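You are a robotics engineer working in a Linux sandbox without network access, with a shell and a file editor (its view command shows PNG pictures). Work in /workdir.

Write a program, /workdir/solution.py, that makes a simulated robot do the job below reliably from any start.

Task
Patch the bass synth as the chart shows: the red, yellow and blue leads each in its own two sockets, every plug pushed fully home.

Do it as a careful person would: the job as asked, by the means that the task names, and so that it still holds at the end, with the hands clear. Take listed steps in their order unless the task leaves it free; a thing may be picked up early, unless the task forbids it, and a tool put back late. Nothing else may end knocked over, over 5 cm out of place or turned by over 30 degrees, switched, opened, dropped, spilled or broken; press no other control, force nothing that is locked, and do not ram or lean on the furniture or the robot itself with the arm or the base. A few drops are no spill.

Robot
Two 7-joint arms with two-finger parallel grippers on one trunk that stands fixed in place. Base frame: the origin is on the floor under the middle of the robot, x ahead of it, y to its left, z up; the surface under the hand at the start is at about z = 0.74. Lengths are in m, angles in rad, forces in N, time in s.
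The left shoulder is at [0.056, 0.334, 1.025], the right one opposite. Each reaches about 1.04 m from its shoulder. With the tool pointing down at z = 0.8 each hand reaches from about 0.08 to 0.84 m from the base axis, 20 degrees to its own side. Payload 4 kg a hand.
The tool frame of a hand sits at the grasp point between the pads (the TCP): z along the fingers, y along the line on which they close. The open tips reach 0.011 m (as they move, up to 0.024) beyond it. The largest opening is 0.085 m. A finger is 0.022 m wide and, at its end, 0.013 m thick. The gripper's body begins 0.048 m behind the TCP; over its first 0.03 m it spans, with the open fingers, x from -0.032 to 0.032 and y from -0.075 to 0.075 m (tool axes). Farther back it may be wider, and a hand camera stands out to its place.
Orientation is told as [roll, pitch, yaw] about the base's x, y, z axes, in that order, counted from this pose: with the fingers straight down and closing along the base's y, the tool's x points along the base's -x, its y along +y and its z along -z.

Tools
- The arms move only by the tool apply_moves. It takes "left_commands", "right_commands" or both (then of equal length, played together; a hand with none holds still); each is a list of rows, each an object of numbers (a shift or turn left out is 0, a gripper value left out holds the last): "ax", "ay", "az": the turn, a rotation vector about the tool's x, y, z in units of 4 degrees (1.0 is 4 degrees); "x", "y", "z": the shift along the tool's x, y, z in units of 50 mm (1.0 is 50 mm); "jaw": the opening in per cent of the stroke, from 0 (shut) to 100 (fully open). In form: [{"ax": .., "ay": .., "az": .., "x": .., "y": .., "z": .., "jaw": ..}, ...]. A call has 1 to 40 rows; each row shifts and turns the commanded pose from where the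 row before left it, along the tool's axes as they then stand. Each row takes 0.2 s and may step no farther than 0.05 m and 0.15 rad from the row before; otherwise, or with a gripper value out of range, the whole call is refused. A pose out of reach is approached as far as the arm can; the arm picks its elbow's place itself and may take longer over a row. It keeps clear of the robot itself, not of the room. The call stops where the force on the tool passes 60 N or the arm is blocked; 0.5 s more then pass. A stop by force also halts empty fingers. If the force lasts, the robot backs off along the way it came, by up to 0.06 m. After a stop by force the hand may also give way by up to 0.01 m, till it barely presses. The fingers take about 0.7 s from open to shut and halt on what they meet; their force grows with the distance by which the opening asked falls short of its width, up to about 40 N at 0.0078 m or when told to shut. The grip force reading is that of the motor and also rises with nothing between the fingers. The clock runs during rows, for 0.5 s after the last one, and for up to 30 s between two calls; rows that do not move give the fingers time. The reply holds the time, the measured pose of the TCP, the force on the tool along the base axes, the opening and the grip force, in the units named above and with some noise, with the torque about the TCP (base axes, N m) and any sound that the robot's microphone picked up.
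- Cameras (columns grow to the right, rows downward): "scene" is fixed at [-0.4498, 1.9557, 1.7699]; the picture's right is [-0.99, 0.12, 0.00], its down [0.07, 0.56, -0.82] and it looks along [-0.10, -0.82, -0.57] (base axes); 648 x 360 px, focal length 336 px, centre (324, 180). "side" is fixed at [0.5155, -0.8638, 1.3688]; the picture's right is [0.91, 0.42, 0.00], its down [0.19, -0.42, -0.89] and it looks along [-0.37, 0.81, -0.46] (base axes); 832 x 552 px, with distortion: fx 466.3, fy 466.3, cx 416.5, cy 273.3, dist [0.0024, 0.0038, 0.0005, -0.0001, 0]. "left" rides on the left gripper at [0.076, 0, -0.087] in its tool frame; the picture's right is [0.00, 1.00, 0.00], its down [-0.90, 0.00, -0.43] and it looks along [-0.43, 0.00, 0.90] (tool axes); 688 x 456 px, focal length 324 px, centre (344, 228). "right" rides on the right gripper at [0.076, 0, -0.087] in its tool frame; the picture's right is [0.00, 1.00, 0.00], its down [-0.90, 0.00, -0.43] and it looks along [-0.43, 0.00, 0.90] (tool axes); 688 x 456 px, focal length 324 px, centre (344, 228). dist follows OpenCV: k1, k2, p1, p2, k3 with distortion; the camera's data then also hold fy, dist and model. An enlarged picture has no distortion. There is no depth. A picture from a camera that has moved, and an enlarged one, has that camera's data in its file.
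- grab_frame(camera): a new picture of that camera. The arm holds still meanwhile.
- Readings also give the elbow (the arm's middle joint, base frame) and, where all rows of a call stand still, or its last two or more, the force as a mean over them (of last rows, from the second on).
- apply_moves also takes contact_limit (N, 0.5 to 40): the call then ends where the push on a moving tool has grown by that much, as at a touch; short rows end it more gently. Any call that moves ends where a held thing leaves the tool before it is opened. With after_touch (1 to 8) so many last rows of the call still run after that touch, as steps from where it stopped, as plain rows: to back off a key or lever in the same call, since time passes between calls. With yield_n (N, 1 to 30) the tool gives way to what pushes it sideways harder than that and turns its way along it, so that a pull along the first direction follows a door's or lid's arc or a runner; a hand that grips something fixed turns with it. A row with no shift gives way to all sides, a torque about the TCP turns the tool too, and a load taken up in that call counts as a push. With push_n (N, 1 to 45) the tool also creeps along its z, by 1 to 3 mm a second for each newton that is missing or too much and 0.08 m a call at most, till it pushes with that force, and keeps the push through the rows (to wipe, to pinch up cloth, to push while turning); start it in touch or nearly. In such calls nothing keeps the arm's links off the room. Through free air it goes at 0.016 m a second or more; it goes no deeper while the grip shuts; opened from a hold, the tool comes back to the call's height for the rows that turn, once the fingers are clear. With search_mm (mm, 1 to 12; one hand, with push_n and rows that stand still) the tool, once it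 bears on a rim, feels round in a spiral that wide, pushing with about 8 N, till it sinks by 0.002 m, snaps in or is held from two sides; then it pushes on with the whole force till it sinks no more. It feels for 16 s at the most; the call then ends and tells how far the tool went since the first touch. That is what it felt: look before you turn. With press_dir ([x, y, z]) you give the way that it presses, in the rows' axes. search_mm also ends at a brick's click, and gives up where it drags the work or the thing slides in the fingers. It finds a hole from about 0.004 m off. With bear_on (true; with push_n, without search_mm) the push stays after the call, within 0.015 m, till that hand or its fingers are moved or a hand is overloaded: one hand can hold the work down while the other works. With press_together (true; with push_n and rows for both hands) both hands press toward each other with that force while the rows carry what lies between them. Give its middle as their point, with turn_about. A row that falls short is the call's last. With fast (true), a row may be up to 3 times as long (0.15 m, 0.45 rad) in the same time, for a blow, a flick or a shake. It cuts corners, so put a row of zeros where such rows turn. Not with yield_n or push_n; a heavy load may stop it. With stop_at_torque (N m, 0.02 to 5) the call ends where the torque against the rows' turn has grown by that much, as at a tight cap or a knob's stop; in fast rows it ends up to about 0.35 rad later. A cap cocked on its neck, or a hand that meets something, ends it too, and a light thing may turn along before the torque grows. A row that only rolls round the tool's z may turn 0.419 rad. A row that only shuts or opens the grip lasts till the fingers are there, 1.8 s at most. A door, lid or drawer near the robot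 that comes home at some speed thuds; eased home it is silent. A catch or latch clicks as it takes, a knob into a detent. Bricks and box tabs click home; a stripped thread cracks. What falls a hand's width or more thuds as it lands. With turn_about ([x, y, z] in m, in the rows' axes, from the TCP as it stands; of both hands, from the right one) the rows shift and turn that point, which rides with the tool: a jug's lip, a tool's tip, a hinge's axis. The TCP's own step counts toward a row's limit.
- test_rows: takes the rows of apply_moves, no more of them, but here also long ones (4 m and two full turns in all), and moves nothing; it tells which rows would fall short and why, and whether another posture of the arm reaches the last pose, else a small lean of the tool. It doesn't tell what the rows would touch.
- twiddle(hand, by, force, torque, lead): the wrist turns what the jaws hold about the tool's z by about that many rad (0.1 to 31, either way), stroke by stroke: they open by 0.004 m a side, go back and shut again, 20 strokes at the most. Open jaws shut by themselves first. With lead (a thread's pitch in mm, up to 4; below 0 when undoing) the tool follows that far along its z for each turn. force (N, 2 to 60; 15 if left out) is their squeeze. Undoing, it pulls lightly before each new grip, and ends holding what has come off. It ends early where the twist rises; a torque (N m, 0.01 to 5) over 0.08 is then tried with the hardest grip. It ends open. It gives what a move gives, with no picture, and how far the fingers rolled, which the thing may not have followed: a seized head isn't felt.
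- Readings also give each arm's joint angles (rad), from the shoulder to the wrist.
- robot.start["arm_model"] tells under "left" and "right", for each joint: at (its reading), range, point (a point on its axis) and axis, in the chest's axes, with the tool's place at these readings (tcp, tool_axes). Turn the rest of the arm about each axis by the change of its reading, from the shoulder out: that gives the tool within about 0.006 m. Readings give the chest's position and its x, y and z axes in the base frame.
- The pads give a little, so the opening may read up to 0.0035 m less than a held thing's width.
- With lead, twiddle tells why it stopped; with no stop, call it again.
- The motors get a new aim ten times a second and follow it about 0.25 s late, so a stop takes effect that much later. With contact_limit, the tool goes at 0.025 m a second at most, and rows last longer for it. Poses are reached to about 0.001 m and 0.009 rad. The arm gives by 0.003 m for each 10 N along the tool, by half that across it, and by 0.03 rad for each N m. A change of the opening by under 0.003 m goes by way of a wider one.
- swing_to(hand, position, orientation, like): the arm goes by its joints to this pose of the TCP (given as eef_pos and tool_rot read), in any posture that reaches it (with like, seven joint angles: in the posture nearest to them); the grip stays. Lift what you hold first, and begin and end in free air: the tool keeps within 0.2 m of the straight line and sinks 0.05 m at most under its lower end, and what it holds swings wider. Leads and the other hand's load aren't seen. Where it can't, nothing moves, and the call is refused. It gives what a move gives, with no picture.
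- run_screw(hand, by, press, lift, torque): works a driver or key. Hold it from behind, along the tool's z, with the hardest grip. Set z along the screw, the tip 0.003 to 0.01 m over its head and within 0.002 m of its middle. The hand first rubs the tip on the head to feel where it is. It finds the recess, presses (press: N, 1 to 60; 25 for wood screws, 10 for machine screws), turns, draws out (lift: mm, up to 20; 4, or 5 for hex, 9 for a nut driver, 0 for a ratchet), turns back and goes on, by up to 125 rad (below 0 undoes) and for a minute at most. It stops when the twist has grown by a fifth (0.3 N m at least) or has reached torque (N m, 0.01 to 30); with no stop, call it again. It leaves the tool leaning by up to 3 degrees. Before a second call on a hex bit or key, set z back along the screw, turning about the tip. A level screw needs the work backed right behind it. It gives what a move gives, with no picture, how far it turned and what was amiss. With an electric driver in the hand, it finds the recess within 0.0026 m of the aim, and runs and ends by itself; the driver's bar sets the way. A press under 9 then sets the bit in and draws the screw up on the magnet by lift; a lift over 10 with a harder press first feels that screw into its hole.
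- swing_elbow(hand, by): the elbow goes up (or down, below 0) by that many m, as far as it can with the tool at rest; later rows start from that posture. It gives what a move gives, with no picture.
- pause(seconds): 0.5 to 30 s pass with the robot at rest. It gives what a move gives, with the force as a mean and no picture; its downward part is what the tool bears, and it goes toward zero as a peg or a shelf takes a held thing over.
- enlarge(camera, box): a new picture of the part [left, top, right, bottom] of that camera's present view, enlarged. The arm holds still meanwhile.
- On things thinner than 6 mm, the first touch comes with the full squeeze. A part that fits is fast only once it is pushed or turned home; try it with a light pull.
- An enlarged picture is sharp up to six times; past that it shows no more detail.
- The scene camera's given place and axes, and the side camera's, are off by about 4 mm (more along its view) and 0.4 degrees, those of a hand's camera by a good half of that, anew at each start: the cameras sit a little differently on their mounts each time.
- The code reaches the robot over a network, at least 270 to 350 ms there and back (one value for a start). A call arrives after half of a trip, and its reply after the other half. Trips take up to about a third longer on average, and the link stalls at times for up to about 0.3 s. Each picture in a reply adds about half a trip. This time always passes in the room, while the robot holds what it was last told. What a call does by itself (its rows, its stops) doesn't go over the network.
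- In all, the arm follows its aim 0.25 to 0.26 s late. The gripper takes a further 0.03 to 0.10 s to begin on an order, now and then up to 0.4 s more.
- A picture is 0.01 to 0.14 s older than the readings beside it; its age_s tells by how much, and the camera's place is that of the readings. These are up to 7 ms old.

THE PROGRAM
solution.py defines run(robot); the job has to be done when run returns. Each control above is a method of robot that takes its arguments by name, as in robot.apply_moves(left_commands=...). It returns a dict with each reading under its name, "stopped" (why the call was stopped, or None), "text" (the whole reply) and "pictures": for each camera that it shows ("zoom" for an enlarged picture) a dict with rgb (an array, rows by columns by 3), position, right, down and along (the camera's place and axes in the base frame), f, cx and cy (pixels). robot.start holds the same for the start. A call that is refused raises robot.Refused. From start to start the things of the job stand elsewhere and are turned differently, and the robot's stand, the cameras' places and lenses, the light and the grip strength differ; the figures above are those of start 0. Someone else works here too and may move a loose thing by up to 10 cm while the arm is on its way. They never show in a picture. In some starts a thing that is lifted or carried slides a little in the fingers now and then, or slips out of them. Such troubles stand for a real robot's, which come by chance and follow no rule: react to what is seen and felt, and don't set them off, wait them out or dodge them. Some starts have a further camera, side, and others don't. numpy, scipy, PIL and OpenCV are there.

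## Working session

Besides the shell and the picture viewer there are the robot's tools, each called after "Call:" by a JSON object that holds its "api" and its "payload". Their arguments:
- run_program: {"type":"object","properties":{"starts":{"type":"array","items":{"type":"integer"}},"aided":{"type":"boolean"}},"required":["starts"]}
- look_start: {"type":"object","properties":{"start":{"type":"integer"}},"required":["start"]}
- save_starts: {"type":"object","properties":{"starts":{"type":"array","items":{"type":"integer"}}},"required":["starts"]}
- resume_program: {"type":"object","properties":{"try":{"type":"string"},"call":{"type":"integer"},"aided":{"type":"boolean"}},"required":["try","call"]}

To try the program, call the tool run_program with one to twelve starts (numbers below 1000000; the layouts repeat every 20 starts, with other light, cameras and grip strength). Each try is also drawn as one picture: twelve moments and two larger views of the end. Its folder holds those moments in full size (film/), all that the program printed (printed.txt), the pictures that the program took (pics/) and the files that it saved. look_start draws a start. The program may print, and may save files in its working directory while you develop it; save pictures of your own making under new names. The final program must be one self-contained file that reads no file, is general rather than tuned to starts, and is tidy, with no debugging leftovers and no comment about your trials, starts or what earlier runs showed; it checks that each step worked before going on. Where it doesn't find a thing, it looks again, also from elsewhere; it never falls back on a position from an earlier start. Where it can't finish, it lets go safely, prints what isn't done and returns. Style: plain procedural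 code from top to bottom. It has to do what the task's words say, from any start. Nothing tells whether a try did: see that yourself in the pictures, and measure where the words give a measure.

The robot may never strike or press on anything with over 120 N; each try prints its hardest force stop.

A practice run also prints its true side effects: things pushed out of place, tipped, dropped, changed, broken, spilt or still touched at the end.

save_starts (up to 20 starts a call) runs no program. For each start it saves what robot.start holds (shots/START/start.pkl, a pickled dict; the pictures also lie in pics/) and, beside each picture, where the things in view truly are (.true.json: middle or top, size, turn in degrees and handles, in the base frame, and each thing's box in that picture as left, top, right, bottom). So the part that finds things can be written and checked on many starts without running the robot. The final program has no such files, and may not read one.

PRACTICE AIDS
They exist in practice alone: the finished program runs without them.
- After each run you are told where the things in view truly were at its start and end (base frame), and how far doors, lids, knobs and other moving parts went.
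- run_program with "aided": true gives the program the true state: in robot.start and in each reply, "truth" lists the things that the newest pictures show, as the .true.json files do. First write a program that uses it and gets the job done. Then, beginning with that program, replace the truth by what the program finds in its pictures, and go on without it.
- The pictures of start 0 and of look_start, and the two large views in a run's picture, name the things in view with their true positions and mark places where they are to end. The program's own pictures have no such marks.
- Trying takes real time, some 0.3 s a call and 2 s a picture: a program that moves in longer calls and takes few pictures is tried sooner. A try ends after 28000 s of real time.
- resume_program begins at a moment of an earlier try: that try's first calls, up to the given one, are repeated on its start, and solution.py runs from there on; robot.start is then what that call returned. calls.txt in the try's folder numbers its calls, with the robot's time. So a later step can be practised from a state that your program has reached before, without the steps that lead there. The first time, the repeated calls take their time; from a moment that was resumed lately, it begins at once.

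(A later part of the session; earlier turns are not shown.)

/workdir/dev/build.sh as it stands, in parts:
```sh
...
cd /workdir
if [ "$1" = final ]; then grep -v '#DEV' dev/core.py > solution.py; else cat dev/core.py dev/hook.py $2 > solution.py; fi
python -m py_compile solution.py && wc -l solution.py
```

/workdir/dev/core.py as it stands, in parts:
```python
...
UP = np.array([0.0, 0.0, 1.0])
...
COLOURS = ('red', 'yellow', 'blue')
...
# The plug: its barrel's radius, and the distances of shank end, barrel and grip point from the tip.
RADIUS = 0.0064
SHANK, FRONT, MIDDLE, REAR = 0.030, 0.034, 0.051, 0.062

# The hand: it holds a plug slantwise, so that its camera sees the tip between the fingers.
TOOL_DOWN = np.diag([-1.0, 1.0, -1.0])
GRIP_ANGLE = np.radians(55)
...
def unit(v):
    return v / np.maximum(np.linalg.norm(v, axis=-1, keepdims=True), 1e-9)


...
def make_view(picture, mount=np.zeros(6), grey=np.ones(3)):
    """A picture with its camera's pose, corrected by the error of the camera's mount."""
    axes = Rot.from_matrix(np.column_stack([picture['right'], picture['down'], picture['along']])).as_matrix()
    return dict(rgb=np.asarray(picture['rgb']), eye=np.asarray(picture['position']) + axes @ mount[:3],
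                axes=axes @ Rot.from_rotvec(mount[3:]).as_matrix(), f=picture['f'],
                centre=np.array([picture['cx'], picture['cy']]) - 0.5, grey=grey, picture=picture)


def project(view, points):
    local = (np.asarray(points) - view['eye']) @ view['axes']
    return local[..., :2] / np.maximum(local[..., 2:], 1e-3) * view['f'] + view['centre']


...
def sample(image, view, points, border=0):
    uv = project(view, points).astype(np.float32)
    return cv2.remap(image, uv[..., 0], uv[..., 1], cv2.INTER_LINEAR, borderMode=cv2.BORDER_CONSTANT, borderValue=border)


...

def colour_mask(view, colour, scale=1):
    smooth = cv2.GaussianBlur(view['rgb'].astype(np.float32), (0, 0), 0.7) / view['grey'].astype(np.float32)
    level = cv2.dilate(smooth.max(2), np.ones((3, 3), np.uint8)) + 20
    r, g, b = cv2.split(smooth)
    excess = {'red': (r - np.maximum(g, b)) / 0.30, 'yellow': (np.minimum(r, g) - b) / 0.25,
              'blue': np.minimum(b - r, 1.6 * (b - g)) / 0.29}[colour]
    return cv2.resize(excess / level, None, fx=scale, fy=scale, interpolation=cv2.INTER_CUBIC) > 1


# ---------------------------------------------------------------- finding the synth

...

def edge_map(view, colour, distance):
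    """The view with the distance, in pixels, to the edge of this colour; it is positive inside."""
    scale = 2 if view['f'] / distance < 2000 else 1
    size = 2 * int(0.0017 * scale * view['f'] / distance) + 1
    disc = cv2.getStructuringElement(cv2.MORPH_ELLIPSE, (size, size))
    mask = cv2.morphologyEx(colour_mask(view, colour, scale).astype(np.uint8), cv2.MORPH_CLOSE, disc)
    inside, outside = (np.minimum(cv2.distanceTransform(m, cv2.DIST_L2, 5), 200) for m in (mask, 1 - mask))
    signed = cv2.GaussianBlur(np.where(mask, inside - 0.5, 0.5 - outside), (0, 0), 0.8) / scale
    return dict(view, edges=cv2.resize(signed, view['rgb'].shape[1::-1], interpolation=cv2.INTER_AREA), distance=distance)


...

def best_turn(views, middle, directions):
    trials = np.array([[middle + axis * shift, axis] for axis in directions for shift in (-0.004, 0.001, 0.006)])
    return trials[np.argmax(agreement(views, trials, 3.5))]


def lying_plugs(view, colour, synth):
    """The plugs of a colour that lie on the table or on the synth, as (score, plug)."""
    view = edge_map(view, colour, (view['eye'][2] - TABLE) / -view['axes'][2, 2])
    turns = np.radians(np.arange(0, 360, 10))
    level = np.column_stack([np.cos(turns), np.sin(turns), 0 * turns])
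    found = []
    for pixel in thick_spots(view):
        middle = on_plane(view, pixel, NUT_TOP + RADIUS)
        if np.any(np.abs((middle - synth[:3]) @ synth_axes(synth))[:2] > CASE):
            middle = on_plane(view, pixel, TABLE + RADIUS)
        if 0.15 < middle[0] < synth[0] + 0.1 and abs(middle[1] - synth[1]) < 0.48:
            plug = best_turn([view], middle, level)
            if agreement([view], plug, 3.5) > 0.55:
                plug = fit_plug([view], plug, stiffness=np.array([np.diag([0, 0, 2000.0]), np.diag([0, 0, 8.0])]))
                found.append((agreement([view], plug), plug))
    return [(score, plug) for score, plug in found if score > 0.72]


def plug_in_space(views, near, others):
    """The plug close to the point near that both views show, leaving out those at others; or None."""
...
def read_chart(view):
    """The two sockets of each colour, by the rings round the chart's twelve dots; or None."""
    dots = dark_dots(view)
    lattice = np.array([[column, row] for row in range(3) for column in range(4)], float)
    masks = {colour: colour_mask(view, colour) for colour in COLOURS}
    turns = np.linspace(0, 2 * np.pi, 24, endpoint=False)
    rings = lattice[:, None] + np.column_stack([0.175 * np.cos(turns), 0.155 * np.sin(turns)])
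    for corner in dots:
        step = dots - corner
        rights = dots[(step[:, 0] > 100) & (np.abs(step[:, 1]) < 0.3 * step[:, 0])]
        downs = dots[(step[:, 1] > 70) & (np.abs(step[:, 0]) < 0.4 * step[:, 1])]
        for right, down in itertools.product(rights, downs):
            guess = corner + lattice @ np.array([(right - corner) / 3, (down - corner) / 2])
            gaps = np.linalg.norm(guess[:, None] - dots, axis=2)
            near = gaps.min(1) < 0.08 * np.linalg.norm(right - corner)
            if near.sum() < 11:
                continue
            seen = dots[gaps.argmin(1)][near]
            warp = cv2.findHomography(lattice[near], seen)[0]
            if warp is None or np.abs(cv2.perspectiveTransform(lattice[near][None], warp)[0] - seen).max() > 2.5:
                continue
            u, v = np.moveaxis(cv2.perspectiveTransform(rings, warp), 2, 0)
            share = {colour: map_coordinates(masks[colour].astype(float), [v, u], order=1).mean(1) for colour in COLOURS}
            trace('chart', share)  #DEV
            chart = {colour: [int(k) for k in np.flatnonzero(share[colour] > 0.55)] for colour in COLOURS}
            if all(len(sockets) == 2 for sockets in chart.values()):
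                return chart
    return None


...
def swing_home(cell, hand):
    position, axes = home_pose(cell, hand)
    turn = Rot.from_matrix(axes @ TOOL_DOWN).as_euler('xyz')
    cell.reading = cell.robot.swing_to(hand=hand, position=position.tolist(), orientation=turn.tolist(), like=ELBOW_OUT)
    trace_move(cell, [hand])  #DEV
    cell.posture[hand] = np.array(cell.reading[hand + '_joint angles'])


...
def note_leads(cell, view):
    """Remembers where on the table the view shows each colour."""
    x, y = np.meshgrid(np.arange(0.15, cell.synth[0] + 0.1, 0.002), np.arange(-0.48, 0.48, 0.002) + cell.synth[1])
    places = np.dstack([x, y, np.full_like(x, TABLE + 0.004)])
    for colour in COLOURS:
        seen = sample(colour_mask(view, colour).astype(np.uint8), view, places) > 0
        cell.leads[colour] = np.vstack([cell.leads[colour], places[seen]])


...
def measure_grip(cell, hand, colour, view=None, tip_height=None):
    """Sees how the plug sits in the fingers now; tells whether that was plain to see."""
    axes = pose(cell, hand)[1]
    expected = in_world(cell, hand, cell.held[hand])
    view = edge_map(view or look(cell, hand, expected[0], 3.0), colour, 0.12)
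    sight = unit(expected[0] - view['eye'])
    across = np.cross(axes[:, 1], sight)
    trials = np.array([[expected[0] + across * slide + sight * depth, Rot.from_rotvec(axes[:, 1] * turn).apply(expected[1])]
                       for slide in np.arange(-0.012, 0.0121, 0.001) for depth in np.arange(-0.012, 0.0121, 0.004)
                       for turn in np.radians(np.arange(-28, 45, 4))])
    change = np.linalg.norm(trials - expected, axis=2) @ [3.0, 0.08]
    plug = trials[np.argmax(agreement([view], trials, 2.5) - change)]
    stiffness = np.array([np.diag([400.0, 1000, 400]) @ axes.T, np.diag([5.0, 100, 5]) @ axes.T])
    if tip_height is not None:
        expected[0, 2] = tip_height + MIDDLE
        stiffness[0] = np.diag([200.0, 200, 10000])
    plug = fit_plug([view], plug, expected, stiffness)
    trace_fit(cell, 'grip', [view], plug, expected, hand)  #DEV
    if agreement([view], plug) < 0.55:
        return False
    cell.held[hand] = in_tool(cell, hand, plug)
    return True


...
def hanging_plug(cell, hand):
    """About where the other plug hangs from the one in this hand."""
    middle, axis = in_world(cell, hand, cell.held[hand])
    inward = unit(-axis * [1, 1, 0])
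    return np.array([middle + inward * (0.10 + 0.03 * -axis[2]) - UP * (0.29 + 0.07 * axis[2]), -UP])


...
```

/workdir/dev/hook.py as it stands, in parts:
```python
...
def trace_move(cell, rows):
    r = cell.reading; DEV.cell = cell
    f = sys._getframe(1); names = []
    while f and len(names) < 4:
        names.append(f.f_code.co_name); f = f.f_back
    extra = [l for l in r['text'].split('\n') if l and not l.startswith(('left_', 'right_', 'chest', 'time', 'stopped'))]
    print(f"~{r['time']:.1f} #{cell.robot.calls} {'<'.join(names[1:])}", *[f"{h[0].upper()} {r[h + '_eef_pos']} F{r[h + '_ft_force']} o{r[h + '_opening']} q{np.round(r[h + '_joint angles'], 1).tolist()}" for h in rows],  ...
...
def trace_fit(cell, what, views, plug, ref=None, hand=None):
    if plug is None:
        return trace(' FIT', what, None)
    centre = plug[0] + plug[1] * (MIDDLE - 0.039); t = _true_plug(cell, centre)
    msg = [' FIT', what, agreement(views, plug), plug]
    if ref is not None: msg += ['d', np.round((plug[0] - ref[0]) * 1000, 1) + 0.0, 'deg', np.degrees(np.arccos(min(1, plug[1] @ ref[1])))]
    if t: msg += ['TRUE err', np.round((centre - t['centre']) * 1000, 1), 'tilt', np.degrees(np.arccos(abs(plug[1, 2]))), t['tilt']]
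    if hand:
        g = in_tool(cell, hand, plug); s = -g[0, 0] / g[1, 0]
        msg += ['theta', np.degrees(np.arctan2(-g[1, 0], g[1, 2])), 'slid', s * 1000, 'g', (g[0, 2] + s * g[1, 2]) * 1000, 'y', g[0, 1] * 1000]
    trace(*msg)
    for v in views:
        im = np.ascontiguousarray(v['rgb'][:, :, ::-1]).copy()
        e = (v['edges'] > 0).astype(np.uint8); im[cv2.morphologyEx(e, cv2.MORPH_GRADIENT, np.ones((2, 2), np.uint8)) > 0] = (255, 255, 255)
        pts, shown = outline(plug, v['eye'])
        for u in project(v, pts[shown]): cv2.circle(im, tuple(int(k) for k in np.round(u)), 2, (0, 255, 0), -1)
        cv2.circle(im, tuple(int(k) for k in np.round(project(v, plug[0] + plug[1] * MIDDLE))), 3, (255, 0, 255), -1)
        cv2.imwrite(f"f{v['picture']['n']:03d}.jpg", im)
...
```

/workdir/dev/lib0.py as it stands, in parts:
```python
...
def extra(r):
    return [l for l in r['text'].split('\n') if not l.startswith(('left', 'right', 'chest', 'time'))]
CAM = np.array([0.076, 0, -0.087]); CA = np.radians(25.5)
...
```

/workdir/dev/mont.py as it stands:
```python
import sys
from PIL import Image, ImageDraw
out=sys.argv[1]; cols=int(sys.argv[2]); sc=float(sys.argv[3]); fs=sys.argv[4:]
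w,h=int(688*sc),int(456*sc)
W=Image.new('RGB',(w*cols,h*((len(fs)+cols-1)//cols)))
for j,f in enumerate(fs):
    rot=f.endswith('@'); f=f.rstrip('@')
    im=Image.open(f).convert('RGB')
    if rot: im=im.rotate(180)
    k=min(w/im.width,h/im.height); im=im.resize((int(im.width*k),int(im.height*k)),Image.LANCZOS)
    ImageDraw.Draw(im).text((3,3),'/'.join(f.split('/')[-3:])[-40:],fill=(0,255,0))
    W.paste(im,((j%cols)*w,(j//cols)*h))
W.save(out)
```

View /tmp/m.png

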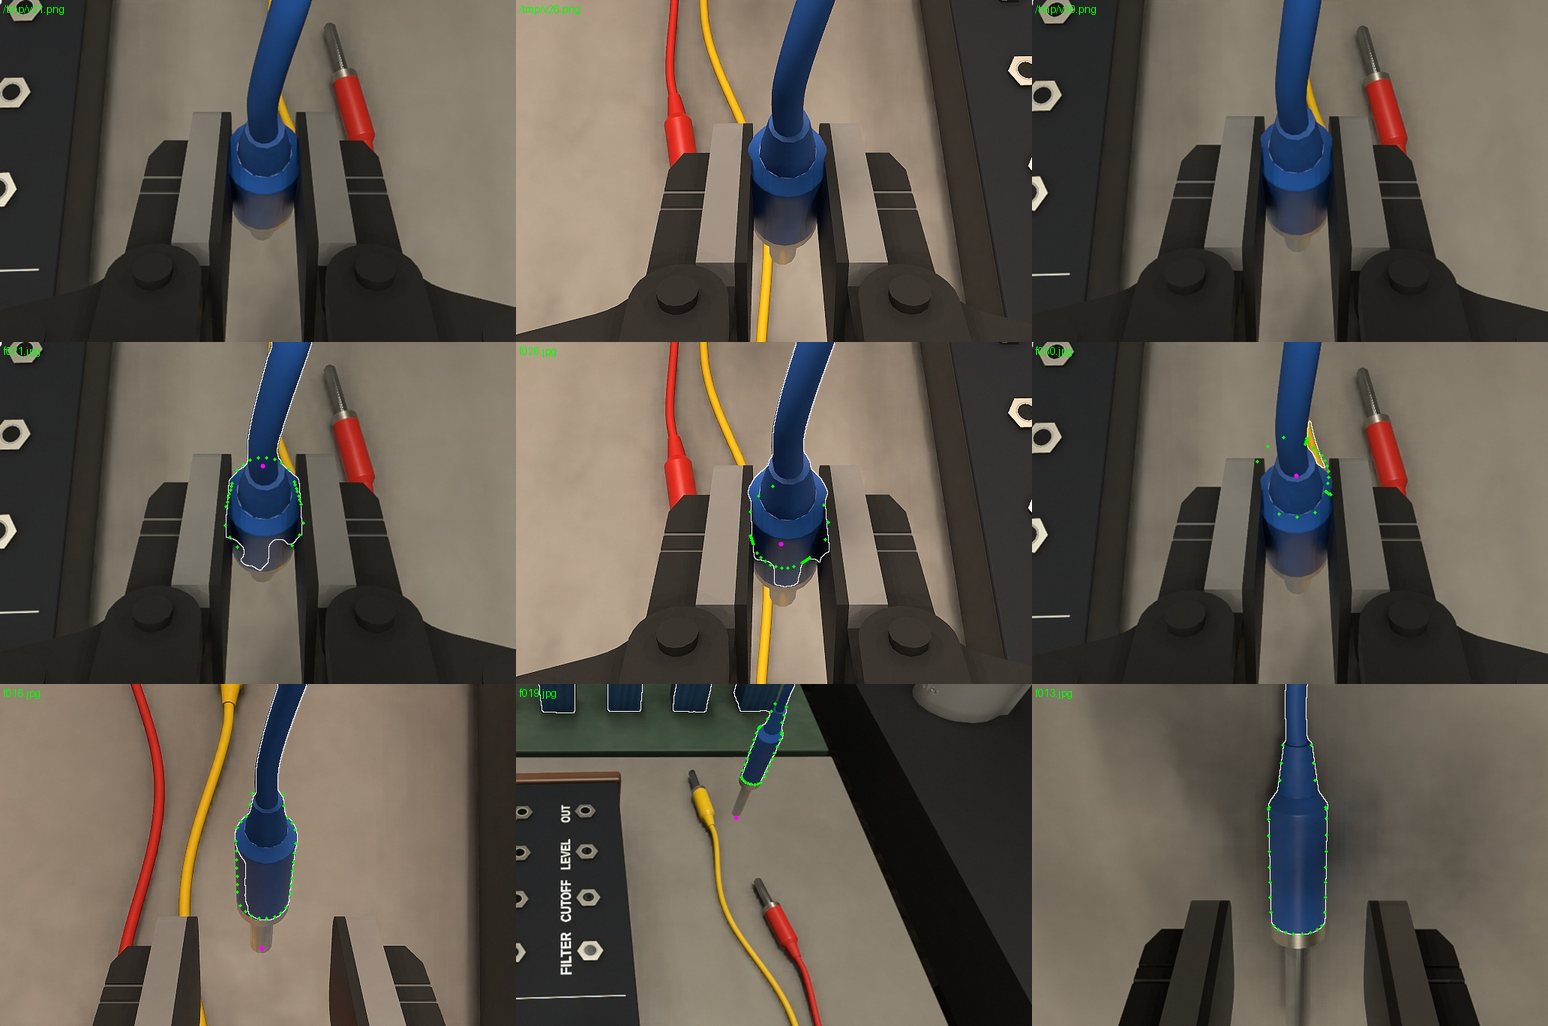

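```bash
cd /workdir && python - <<'E'
s=open('dev/core.py').read()
a=s.index('def colour_mask(view'); b=s.index('# ---------------------------------------------------------------- finding the synth')
s=s[:a]+'''def tint(view, colour):
    """How strongly each pixel has this colour: 0 for grey, about 2 for a lead."""
    smooth = cv2.GaussianBlur(view['rgb'].astype(np.float32), (0, 0), 0.8) / view['grey'].astype(np.float32)
    level = cv2.dilate(smooth.max(2), np.ones((3, 3), np.uint8)) + 20
    r, g, b = cv2.split(smooth)
    excess = {'red': (r - np.maximum(g, b)) / 0.30, 'yellow': (np.minimum(r, g) - b) / 0.25,
              'blue': np.minimum(b - r, 1.6 * (b - g)) / 0.29}[colour]
    return np.clip(excess / level, -0.1, 2.2)


'''+s[b:]
a=s.index('def edge_map(view'); b=s.index('def best_turn(')
s=s[:a]+'''def tinted(view, colour, distance):
    """The view made ready for finding plugs of a colour at about this distance."""
    return dict(view, tint=tint(view, colour), pixel=distance / view['f'])


def outline(plug, eye):
    """The edge of the coloured part of a plug (or of many) as seen from eye: points, outward normals, which show."""
    middle, axis = plug[..., None, 0, :], plug[..., None, 1, :]
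    along = np.sum((eye - middle) * axis, -1) - MIDDLE
    across = eye - middle - axis * (along + MIDDLE)[..., None]
    off = np.maximum(np.linalg.norm(across, axis=-1), 0.01)
    flank = np.arccos(RADIUS / off)
    shoulder = np.arccos(np.clip((RADIUS + 0.667 * (along + REAR)) / off, -0.72, 0.72))
    sleeve = np.array([0.069, 0.073, 0.077])
    sleeve_radius = 0.0042 - 0.1 * (sleeve - 0.065)
    place = np.concatenate([np.linspace(0.036, 0.060, 6), [FRONT] * 4, [REAR] * 3, sleeve])
    radius = np.concatenate([[RADIUS] * 13, sleeve_radius])
    angle = np.concatenate([flank * np.ones(6), flank * np.array([0.08, 0.24, 0.40, 0.56]),
                            flank + (shoulder - flank) * np.array([0.4, 0.7, 1.0]),
                            np.arccos(np.clip((sleeve_radius + 0.1 * (along + sleeve)) / off, -1, 1))], -1)
    place, radius, angle = np.tile(place, 2), np.tile(radius, 2), np.concatenate([angle, -angle], -1)[..., None]
    radial = unit(across) * np.cos(angle) + np.cross(axis, unit(across)) * np.sin(angle)
    points = middle + axis * (MIDDLE - place)[:, None] + radial * radius[:, None]
    on_ring = np.isin(place, (FRONT, REAR))[:, None]
    normals = unit(np.cross(np.where(on_ring, np.cross(axis, radial), axis), points - eye))
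    normals *= np.sign(np.sum(normals * (points - middle), -1, keepdims=True))
    slant = off / np.maximum(np.abs(along + place), 1e-3)
    return points, normals, (place <= REAR) | (np.hypot(radius, (place - REAR) * slant) > 1.1 * RADIUS)


def fall(view, points, normals, span):
    """By how much the colour falls off from span inside these points to span outside them."""
    uv = project(view, [points - normals * span, points + normals * span])
    inside, outside = map_coordinates(view['tint'], [uv[..., 1], uv[..., 0]], order=1, cval=np.nan)
    return np.nan_to_num(inside - outside)


def agreement(views, plug, span=0.0005):
    """The share of a plug's outline that the views bear out, to within about span."""
    shares = []
    for view in views:
        points, normals, shown = outline(plug, view['eye'])
        edge = np.clip(fall(view, points, normals, np.hypot(span, view['pixel'])) / 0.7, -1, 1)
        shares.append(np.sum(shown * edge, -1) / np.sum(shown, -1))
    return np.mean(shares, 0)


def fit_plug(views, plug, expected=None, stiffness=np.zeros((2, 3, 3))):
    """Draws a plug's outline to the nearest edges; stiffness ties its grip point and direction to the expected ones."""
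    expected = plug if expected is None else expected
    for reach in (0.003, 0.003, 0.002, 0.0015, 0.001, 0.001, 0.0007):
        spin = np.cross(plug[1], np.eye(3))
        rows = [np.hstack([stiffness[0], np.zeros((3, 3))]), np.hstack([np.zeros((3, 3)), -stiffness[1] @ spin.T]),
                np.diag([100.0] * 3 + [3.0] * 3)]
        gaps = [stiffness[0] @ (expected[0] - plug[0]), stiffness[1] @ (expected[1] - plug[1]), np.zeros(6)]
        for view in views:
            points, normals, shown = outline(plug, view['eye'])
            steps = np.linspace(-1, 1, 31)[:, None] * np.hypot(reach, 2 * view['pixel'])
            edges = fall(view, points + normals * steps[..., None], normals, np.hypot(0.00015, view['pixel']))
            keen = np.maximum(edges * (1 - 0.5 * (steps / steps[-1]) ** 2), 1e-6)
            peak = np.maximum(keen - 0.7 * keen.max(0), 0) * (np.abs(steps - steps[keen.argmax(0), 0]) < 0.3 * steps[-1])
            gap = np.sum(peak * steps, 0) / peak.sum(0)
            weight = shown * np.minimum(keen.max(0) / 0.3, 1) / np.sqrt(0.00025 ** 2 + (0.4 * view['pixel']) ** 2 + (0.0002 / reach * gap) ** 2)
            rows.append(np.hstack([normals, np.cross(points - plug[0], normals)]) * weight[:, None])
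            gaps.append(gap * weight)
        rows, gaps = np.vstack(rows), np.concatenate(gaps)
        trust = np.ones(len(gaps))
        for _ in range(4):
            move = np.linalg.lstsq(rows * trust[:, None], gaps * trust, rcond=None)[0]
            trust[12:] = 1 / np.hypot(1, (rows @ move - gaps)[12:] / 1.5)
        plug = np.array([plug[0] + move[:3], unit(plug[1] + np.cross(move[3:], plug[1]))])
    return plug


def thick_spots(view):
    """The pixels where the colour is about as thick as a barrel."""
    expected = RADIUS / view['pixel']
    disc = cv2.getStructuringElement(cv2.MORPH_ELLIPSE, (2 * int(0.3 * expected) + 1,) * 2)
    mask = cv2.morphologyEx((view['tint'] > 0.9).astype(np.uint8), cv2.MORPH_CLOSE, disc)
    thickness = cv2.GaussianBlur(cv2.distanceTransform(mask, cv2.DIST_L2, 5) - 0.5, (0, 0), 0.7)
    top = cv2.dilate(thickness, np.ones((2 * int(1.6 * expected) + 1,) * 2, np.uint8))
    ridge = (thickness > 0.86 * top) & (thickness > 0.5 * expected) & (thickness < 1.7 * expected)
    return cv2.connectedComponentsWithStats(ridge.astype(np.uint8))[3][1:]


'''+s[b:]
s=s.replace('edge_map(','tinted(').replace("agreement(views, trials, 3.5)","agreement(views, trials, 0.002)").replace("agreement([view], plug, 3.5)","agreement([view], plug, 0.002)").replace("agreement([view], trials, 2.5)","agreement([view], trials, 0.0008)")
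s=s.replace("colour: colour_mask(view, colour) for","colour: tint(view, colour) > 1 for").replace("sample(colour_mask(view, colour).astype(np.uint8), view, places) > 0","sample(tint(view, colour), view, places) > 1")
s=s.replace("""    return np.array([middle + inward * (0.10 + 0.03 * -axis[2]) - UP * (0.29 + 0.07 * axis[2]), -UP])""","""    return np.array([middle + 0.085 * inward - (0.29 + 0.09 * axis[2]) * UP, -UP])""")
open('dev/core.py','w').write(s)
h=open('dev/hook.py').read()
h=h.replace("""        e = (v['edges'] > 0).astype(np.uint8); im[cv2.morphologyEx(e, cv2.MORPH_GRADIENT, np.ones((2, 2), np.uint8)) > 0] = (255, 255, 255)
        pts, shown = outline""","""        pts, _, shown = outline""")
h=h.replace("l.startswith(('left_', 'right_',","l.startswith(('left', 'right',").replace("""q{np.round(r[h + '_joint angles'], 1).tolist()}\"""","""q{np.round(r[h + '_joint angles'], 1).tolist()} e{r[h + '_elbow'][2]:.2f}\"""")
open('dev/hook.py','w').write(h)
E
cat > dev/off.py <<'E'
import sys,pickle,glob,time
exec(open('/workdir/dev/core.py').read())
np.set_printoptions(precision=3,suppress=True,linewidth=200)
def trace(*a): pass
def load(f):
    d=pickle.load(open(f,'rb')); d['rgb']=cv2.imdecode(d['png'],1)[:,:,::-1]
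    return d,make_view(d,d['mount'],d['grey'])
def draw(v,plug,name):
    im=np.ascontiguousarray(v['rgb'][:,:,::-1]).copy(); pts,n,shown=outline(plug,v['eye'])
    for u,w in zip(project(v,pts[shown]),project(v,(pts+n*0.0006)[shown])):
        cv2.line(im,tuple(int(k) for k in np.round(u)),tuple(int(k) for k in np.round(w)),(0,255,0),1)
    cv2.circle(im,tuple(int(k) for k in np.round(project(v,plug[0]+plug[1]*MIDDLE))),2,(255,0,255),-1)
    cv2.imwrite(name,im)
def truth_err(d,plug):
    c=plug[0]+plug[1]*(MIDDLE-0.039); ts=[t for t in d['truth'] if t['name']=='patch plug']
    if not ts: return 'no truth'
    t=min(ts,key=lambda t:np.linalg.norm(t['centre']-c))
    return f"err {np.round((c-t['centre'])*1000,1)} tilt {np.degrees(np.arccos(abs(plug[1,2]))):.1f}/{t['tilt']}"
E
cat > /tmp/t.py <<'E'
exec(open('/workdir/dev/off.py').read())
R='/workdir/runs/011_start0/'
for n in (9,10):
    d,v=load(R+f'v{n:03d}.pkl')
    for c in COLOURS: print(n,c,[(round(float(s),2),truth_err(d,p)) for s,p in lying_plugs(v,c,d['synth'])])
for a,near in ((11,[.4377,.3116,.7464]),(14,[.37,0.02,.85]),(18,[.37,-.03,.86]),(22,[.37,-.03,.86]),(27,[.37,.03,.86])):
    vs=[]
    for n in (a,a+1):
        d,v=load(R+f'v{n:03d}.pkl'); vs.append(tinted(v,'blue',0.24))
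    t=time.time(); p=plug_in_space(vs,np.array(near),[]); print(a,agreement(vs,p),truth_err(d,p),round(time.time()-t,2))
    d,v=load(R+f'v{a+2:03d}.pkl'); v=tinted(v,'blue',0.16)
    now=fit_plug([v],p,stiffness=np.array([np.eye(3)/0.002,np.eye(3)/0.05])); print('   last',agreement([v],now),truth_err(d,now))
def trace_fit(cell,what,views,plug,ref,hand):
    print(what,agreement(views,plug),truth_err(d,plug),(plug[0]-ref[0])*1000); draw(views[0],plug,f'/tmp/g{n}.png')
def trace_picture(*a): pass
for n in (17,21,25,26,30):
    d,v=load(R+f'v{n:03d}.pkl'); h=d['hand']; P,Q=d['pose']
    cell=SimpleNamespace(reading={h+'_eef_pos':P,h+'_tool_rot':Rot.from_matrix(Q@TOOL_DOWN).as_euler('xyz')},held=d['held'])
    measure_grip(cell,h,'blue',v)
    cv2.imwrite(f'/tmp/t{n}.png',np.clip(tint(v,'blue')*110+15,0,255).astype(np.uint8))
E
python /tmp/t.py; python dev/mont.py /tmp/m.png 3 0.75 /tmp/g21.png /tmp/g26.png /tmp/g30.png /tmp/t21.png /tmp/t26.png /tmp/t30.png
```

```text
9 red [(1.0, 'err [0.5 1.1 0.8] tilt 83.6/90')]
9 yellow [(1.0, 'err [0.9 2.6 0.2] tilt 86.4/90'), (0.98, 'err [ 0.3  0.5 -0.5] tilt 89.4/90')]
9 blue [(1.0, 'err [1.  1.3 0.5] tilt 84.8/90'), (1.0, 'err [ 0.5  0.  -0.5] tilt 89.5/90')]
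10 red [(0.95, 'err [-0.5  0.1 -1.6] tilt 84.9/90')]
10 yellow [(1.0, 'err [-0.2 -1.  -0.7] tilt 89.3/90'), (0.99, 'err [ 0.4  0.3 -1.3] tilt 86.4/90')]
10 blue [(0.95, 'err [-0.1  0.7 -1.8] tilt 84.0/90')]
11 0.9928464293479919 err [ 0.5  0.4 -0.5] tilt 89.6/90 0.15
   last 0.9883717894554138 err [ 0.1 -1.9  2.9] tilt 86.4/90
14 0.9973304271697998 err [ 1.  -1.6  1.1] tilt 6.0/3 0.16
   last 0.9519492467244466 err [ 0.6 -0.3  0.5] tilt 5.1/3
18 0.957994282245636 err [0.5 2.2 1.6] tilt 7.5/13 0.91
   last 0.9666666666666667 err [-0.   0.6  1.1] tilt 10.3/13
22 0.9746075868606567 err [0.3 1.9 0.9] tilt 7.4/12 2.86
   last 0.9398796081542968 err [0.3 0.8 0.6] tilt 9.5/12
27 0.9846825003623962 err [ 0.5 -0.9  0.5] tilt 24.6/26 0.5
   last 0.9412442525227864 err [ 0.1 -0.4  0.9] tilt 24.7/26
grip 0.9311630725860596 err [0.  0.8 4.2] tilt 42.2/35 [ 0.658 -0.823  1.857]
grip 0.9034066567054162 err [ 0.  -5.3  1.5] tilt 18.1/5 [ 0.176 -2.358  0.123]
grip 0.882723881648137 err [0.5 0.8 1.4] tilt 1.2/2 [0.427 0.474 0.745]
grip 0.8487352643694196 err [ 0.7 -0.2 -2.2] tilt 4.2/0 [ 0.263  1.141 -2.618]
grip 0.8807385308401925 err [0.3 1.1 2.4] tilt 0.7/2 [-0.089 -0.184 -0.296]
```

View /tmp/m.png

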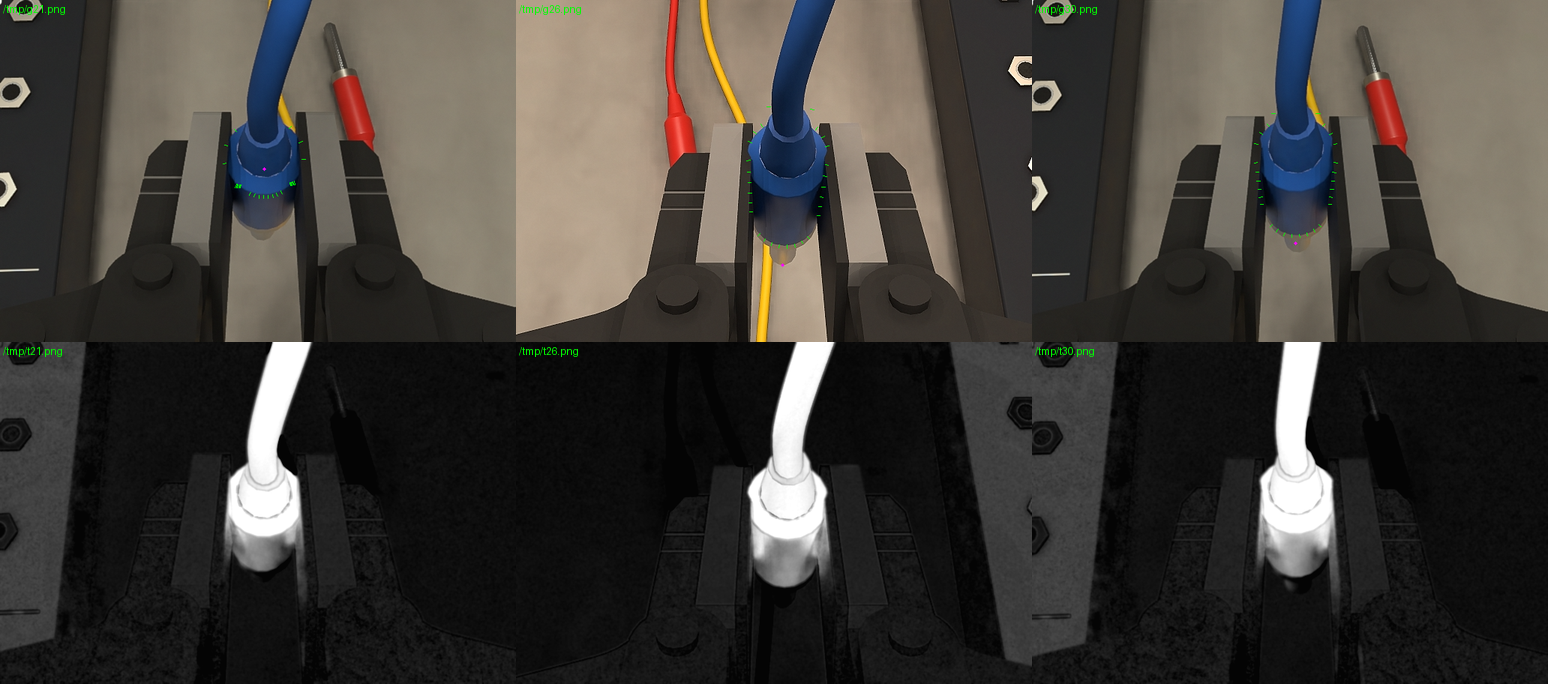

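```bash
cd /workdir && cat > /tmp/t.py <<'E'
exec(open('/workdir/dev/off.py').read())
R='/workdir/runs/011_start0/'
d,v=load(R+'v013.pkl'); v=tinted(v,'blue',0.16)
p=np.array([[0.4377,0.3125,0.7465],[0.1478,0.989,0.0]]); p[1]=unit(p[1])
p=fit_plug([v],p,stiffness=np.array([np.diag([0,0,1e5]),np.diag([0,0,1e4])])); print(p,truth_err(d,p))
lat=np.cross(p[1],UP); s,l=np.meshgrid(np.arange(-0.004,0.09,0.00007),np.arange(-0.01,0.01,0.00007))
pts=p[0]+p[1]*(MIDDLE-s)[...,None]+lat*l[...,None]
im=sample(v['rgb'],v,pts)[:,:,::-1].copy(); t=sample(v['tint'],v,pts)
for k in range(0,91,5): 
    x=int((k*0.001+0.004)/0.00007); cv2.line(im,(x,0),(x,25),(0,255,0),1); cv2.putText(im,str(k),(x-8,40),0,0.45,(0,255,0))
print([(k,round(float((t[:,int((k*0.001+0.004)/0.00007)]>1.0).sum()*0.035),2)) for k in (35,38,45,52,58,60,61,62,63,64,65,66,68,72,76,77,78,79,82)])
ims=[(np.clip(im*1.6,0,255)).astype(np.uint8)]
row=[]
for n in (21,26,30):
    d,v=load(R+f'v{n:03d}.pkl'); row.append(cv2.resize(np.clip(v['rgb'][120:370,270:420,::-1]*1.7,0,255).astype(np.uint8),None,fx=2.98,fy=2.98,interpolation=cv2.INTER_CUBIC))
row=np.hstack(row); W=min(row.shape[1],im.shape[1]); cv2.imwrite('/tmp/m.png',np.vstack([ims[0][:,:W],row[:,:W]]))
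E
python /tmp/t.py
```

```text
[[0.438 0.312 0.747]
 [0.149 0.989 0.   ]] err [ 0.4  0.2 -0.5] tilt 90.0/90
[(35, 6.44), (38, 6.41), (45, 6.44), (52, 6.48), (58, 6.51), (60, 6.51), (61, 6.51), (62, 6.51), (63, 6.51), (64, 6.44), (65, 5.95), (66, 5.22), (68, 4.34), (72, 3.82), (76, 3.26), (77, 3.15), (78, 2.94), (79, 2.21), (82, 2.21)]
```

View /tmp/m.png

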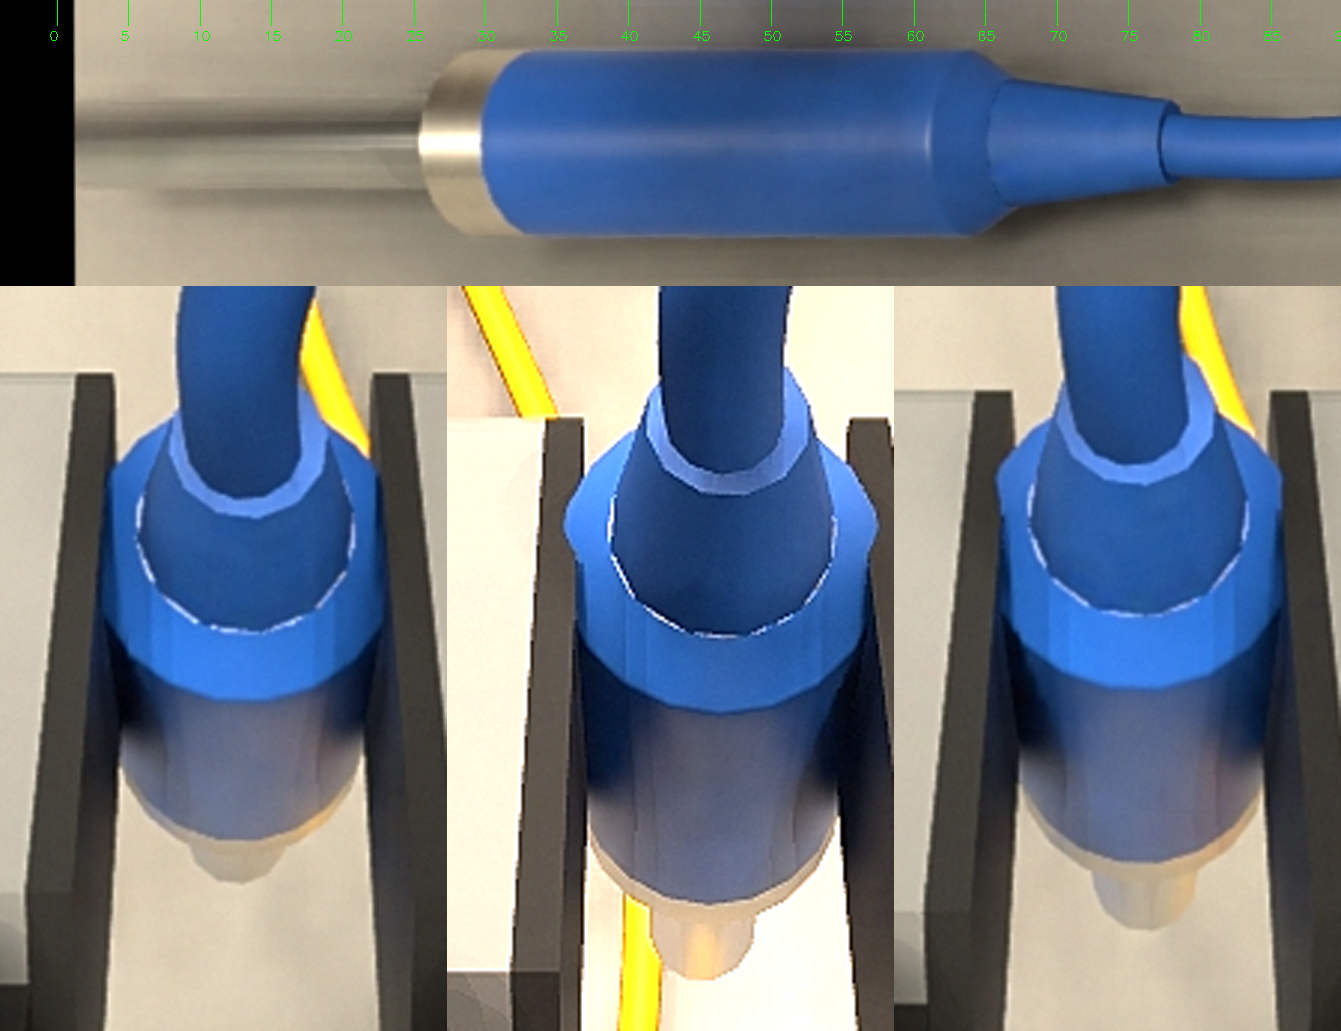

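```bash
cd /workdir && python - <<'E'
s=open('dev/core.py').read()
s=s.replace("RADIUS = 0.0064\n","RADIUS = 0.00645\n").replace("0.030, 0.034, 0.051, 0.062","0.030, 0.034, 0.052, 0.064")
a=s.index('def tinted(view'); b=s.index('def fit_plug(')
s=s[:a]+'''def tinted(view, colour, distance):
    """The view made ready for finding plugs of a colour at about this distance."""
    shine = 2 * np.log(cv2.GaussianBlur(view['rgb'].max(2).astype(np.float32), (0, 0), 0.8) + 20)
    return dict(view, layers=np.array([tint(view, colour), shine]), pixel=distance / view['f'])


def outline(plug, eye):
    """The edges of the coloured part of a plug (or of many) as seen from eye: points, outward normals, which show."""
    middle, axis = plug[..., None, 0, :], plug[..., None, 1, :]
    along = np.sum((eye - middle) * axis, -1) - MIDDLE
    across = eye - middle - axis * (along + MIDDLE)[..., None]
    off = np.maximum(np.linalg.norm(across, axis=-1), 0.01)
    flank = np.arccos((EDGE_RADIUS + (EDGE_PLACE > REAR) * 0.125 * (along + EDGE_PLACE)).clip(-off, off) / off)
    shoulder = np.arccos(np.clip((RADIUS + 0.667 * (along + REAR)) / off, -0.72, 0.72))
    angle = (flank * EDGE_FLANK + shoulder * EDGE_SHOULDER)[..., None]
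    radial = unit(across) * np.cos(angle) + np.cross(axis, unit(across)) * np.sin(angle)
    points = middle + axis * (MIDDLE - EDGE_PLACE)[:, None] + radial * EDGE_RADIUS[:, None]
    on_ring = np.isin(EDGE_PLACE, (FRONT, REAR))[:, None]
    normals = unit(np.cross(np.where(on_ring, np.cross(axis, radial), axis), points - eye))
    outward = np.where(EDGE_LAYER[:, None] == 1, radial, points - middle)
    normals *= np.sign(np.sum(normals * outward, -1, keepdims=True))
    slant = off / np.maximum(np.abs(along + EDGE_PLACE), 1e-3)
    clear = (EDGE_PLACE <= REAR) | (np.hypot(EDGE_RADIUS, (EDGE_PLACE - REAR) * slant) > 1.1 * RADIUS)
    lit = (along < 0) & (slant < 0.8) & (axis[..., 2] < -0.8)
    return points, normals, clear & (lit | (EDGE_LAYER == 0))


def fall(view, points, normals, span):
    """By how much the picture falls off from span inside these outline points to span outside them."""
    uv = project(view, [points - normals * span, points + normals * span])
    places = [np.broadcast_to(EDGE_LAYER, uv.shape[:-1]), uv[..., 1], uv[..., 0]]
    inside, outside = map_coordinates(view['layers'], places, order=1, cval=np.nan)
    return np.nan_to_num(inside - outside)


def agreement(views, plug, span=0.0005):
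    """The share of a plug's outline that the views bear out, to within about span."""
    shares = []
    for view in views:
        points, normals, shown = outline(plug, view['eye'])
        edge = np.clip(fall(view, points, normals, np.hypot(span, view['pixel'])) / 0.6, -1, 1)
        shares.append(np.sum(shown * edge, -1) / np.sum(shown, -1))
    return np.mean(shares, 0)


'''+s[b:]
s=s.replace("(view['tint'] > 0.9)","(view['layers'][0] > 0.9)")
s=s.replace('''
# The hand: it holds''','''
# Points on its edges: distance from the tip, radius, their angle round the axis as shares of the angles
# of the flank and of the shoulder, and whether the colour (0) or the light (1) falls off there.
EDGES = np.array([(place, RADIUS, 1, 0, 0) for place in np.linspace(0.036, 0.062, 6)]
                 + [(FRONT, RADIUS, share, 0, 0) for share in (0.08, 0.24, 0.40, 0.56)]
                 + [(REAR, RADIUS, 1 - share, share, 0) for share in (0.4, 0.7, 1.0)]
                 + [(REAR, RADIUS, share, 0, 1) for share in (0.08, 0.24, 0.40, 0.56)]
                 + [(0.070, 0.0041, 1, 0, 0), (0.0735, 0.0036, 1, 0, 0), (0.077, 0.0032, 1, 0, 0)])
EDGE_PLACE, EDGE_RADIUS, EDGE_FLANK, EDGE_SHOULDER, EDGE_LAYER = np.vstack([EDGES, EDGES * [1, 1, -1, -1, 1]]).T

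# The hand: it holds''')
s=s.replace("    outward = np.where(EDGE_LAYER[:, None] == 1, radial, points - middle)\n    normals *= np.sign(np.sum(normals * outward, -1, keepdims=True))","    away = np.where(EDGE_LAYER[:, None] == 1, radial, points - middle)\n    normals *= np.sign(np.sum(normals * away, -1, keepdims=True))")
open('dev/core.py','w').write(s)
E
cat > /tmp/t.py <<'E'
exec(open('/workdir/dev/off.py').read())
R='/workdir/runs/011_start0/'
for n in (9,10):
    d,v=load(R+f'v{n:03d}.pkl')
    for c in COLOURS: print(n,c,[(round(float(s),2),truth_err(d,p)) for s,p in lying_plugs(v,c,d['synth'])])
for a,near in ((11,[.4377,.3116,.7464]),(14,[.37,0.02,.85]),(18,[.37,-.03,.86]),(22,[.37,-.03,.86]),(27,[.37,.03,.86])):
    vs=[]
    for n in (a,a+1):
        d,v=load(R+f'v{n:03d}.pkl'); vs.append(tinted(v,'blue',0.24))
    t=time.time(); p=plug_in_space(vs,np.array(near),[]); print(a,agreement(vs,p),truth_err(d,p),round(time.time()-t,2))
    d,v=load(R+f'v{a+2:03d}.pkl'); v=tinted(v,'blue',0.16)
    now=fit_plug([v],p,stiffness=np.array([np.eye(3)/0.002,np.eye(3)/0.05])); print('   last',agreement([v],now),truth_err(d,now))
def trace_fit(cell,what,views,plug,ref,hand):
    print(what,agreement(views,plug),truth_err(d,plug),(plug[0]-ref[0])*1000); draw(views[0],plug,f'/tmp/g{n}.png')
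def trace_picture(*a): pass
for n in (17,21,25,26,30):
    d,v=load(R+f'v{n:03d}.pkl'); h=d['hand']; P,Q=d['pose']
    cell=SimpleNamespace(reading={h+'_eef_pos':P,h+'_tool_rot':Rot.from_matrix(Q@TOOL_DOWN).as_euler('xyz')},held=d['held'])
    measure_grip(cell,h,'blue',v)
E
python /tmp/t.py
```

```text
9 red [(1.0, 'err [ 0.2  0.2 -0.3] tilt 89.0/90')]
9 yellow [(1.0, 'err [ 0.9  1.4 -0.7] tilt 89.2/90'), (0.98, 'err [0.4 1.7 0.6] tilt 85.1/90')]
9 blue [(1.0, 'err [ 0.8  0.4 -0.6] tilt 89.5/90'), (1.0, 'err [0.5 0.7 0.6] tilt 85.1/90')]
10 red [(0.96, 'err [-0.3 -1.5 -0.8] tilt 88.9/90')]
10 yellow [(1.0, 'err [-0.3 -0.  -1.4] tilt 86.2/90'), (0.99, 'err [ 0.6 -1.  -0.4] tilt 89.5/90')]
10 blue [(0.95, 'err [-0.1 -0.7 -1.1] tilt 87.7/90')]
11 0.9951317310333252 err [ 0.5  0.6 -0.3] tilt 88.9/90 0.2
   last 1.0 err [ 0.4  0.3 -0.5] tilt 89.4/90
14 1.0 err [ 0.6 -0.  -0. ] tilt 3.2/3 0.2
   last 0.9990479151407877 err [ 0.6 -0.1 -0.3] tilt 3.0/3
18 1.0 err [0.1 0.2 0.2] tilt 12.3/13 1.12
   last 1.0 err [-0.1 -0.1 -0.2] tilt 12.9/13
22 1.0 err [ 0.2 -0.  -0.5] tilt 11.9/12 2.26
   last 1.0 err [ 0.2  0.3 -0.5] tilt 12.5/12
27 0.9598253651669151 err [ 0.2  0.5 -0.6] tilt 27.0/26 0.64
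   last 0.9273916880289713 err [-0.2  0.5 -0.2] tilt 26.3/26
grip 0.9718868732452393 err [ 0.  -0.1  0.4] tilt 35.8/35 [ 0.67  -1.324 -0.204]
grip 0.9693765079273897 err [ 0.  -6.2 -1.3] tilt 17.6/5 [ 0.17  -3.102 -1.624]
grip 0.9197877996108111 err [ 0.5  0.4 -0.3] tilt 2.6/2 [0.465 0.403 0.012]
grip 0.8841818080228918 err [ 0.7 -0.8 -0.6] tilt 0.2/0 [ 0.212 -0.293  0.014]
grip 0.9091179791618796 err [0.3 0.7 0.5] tilt 2.0/2 [-0.086 -0.331 -1.153]
```

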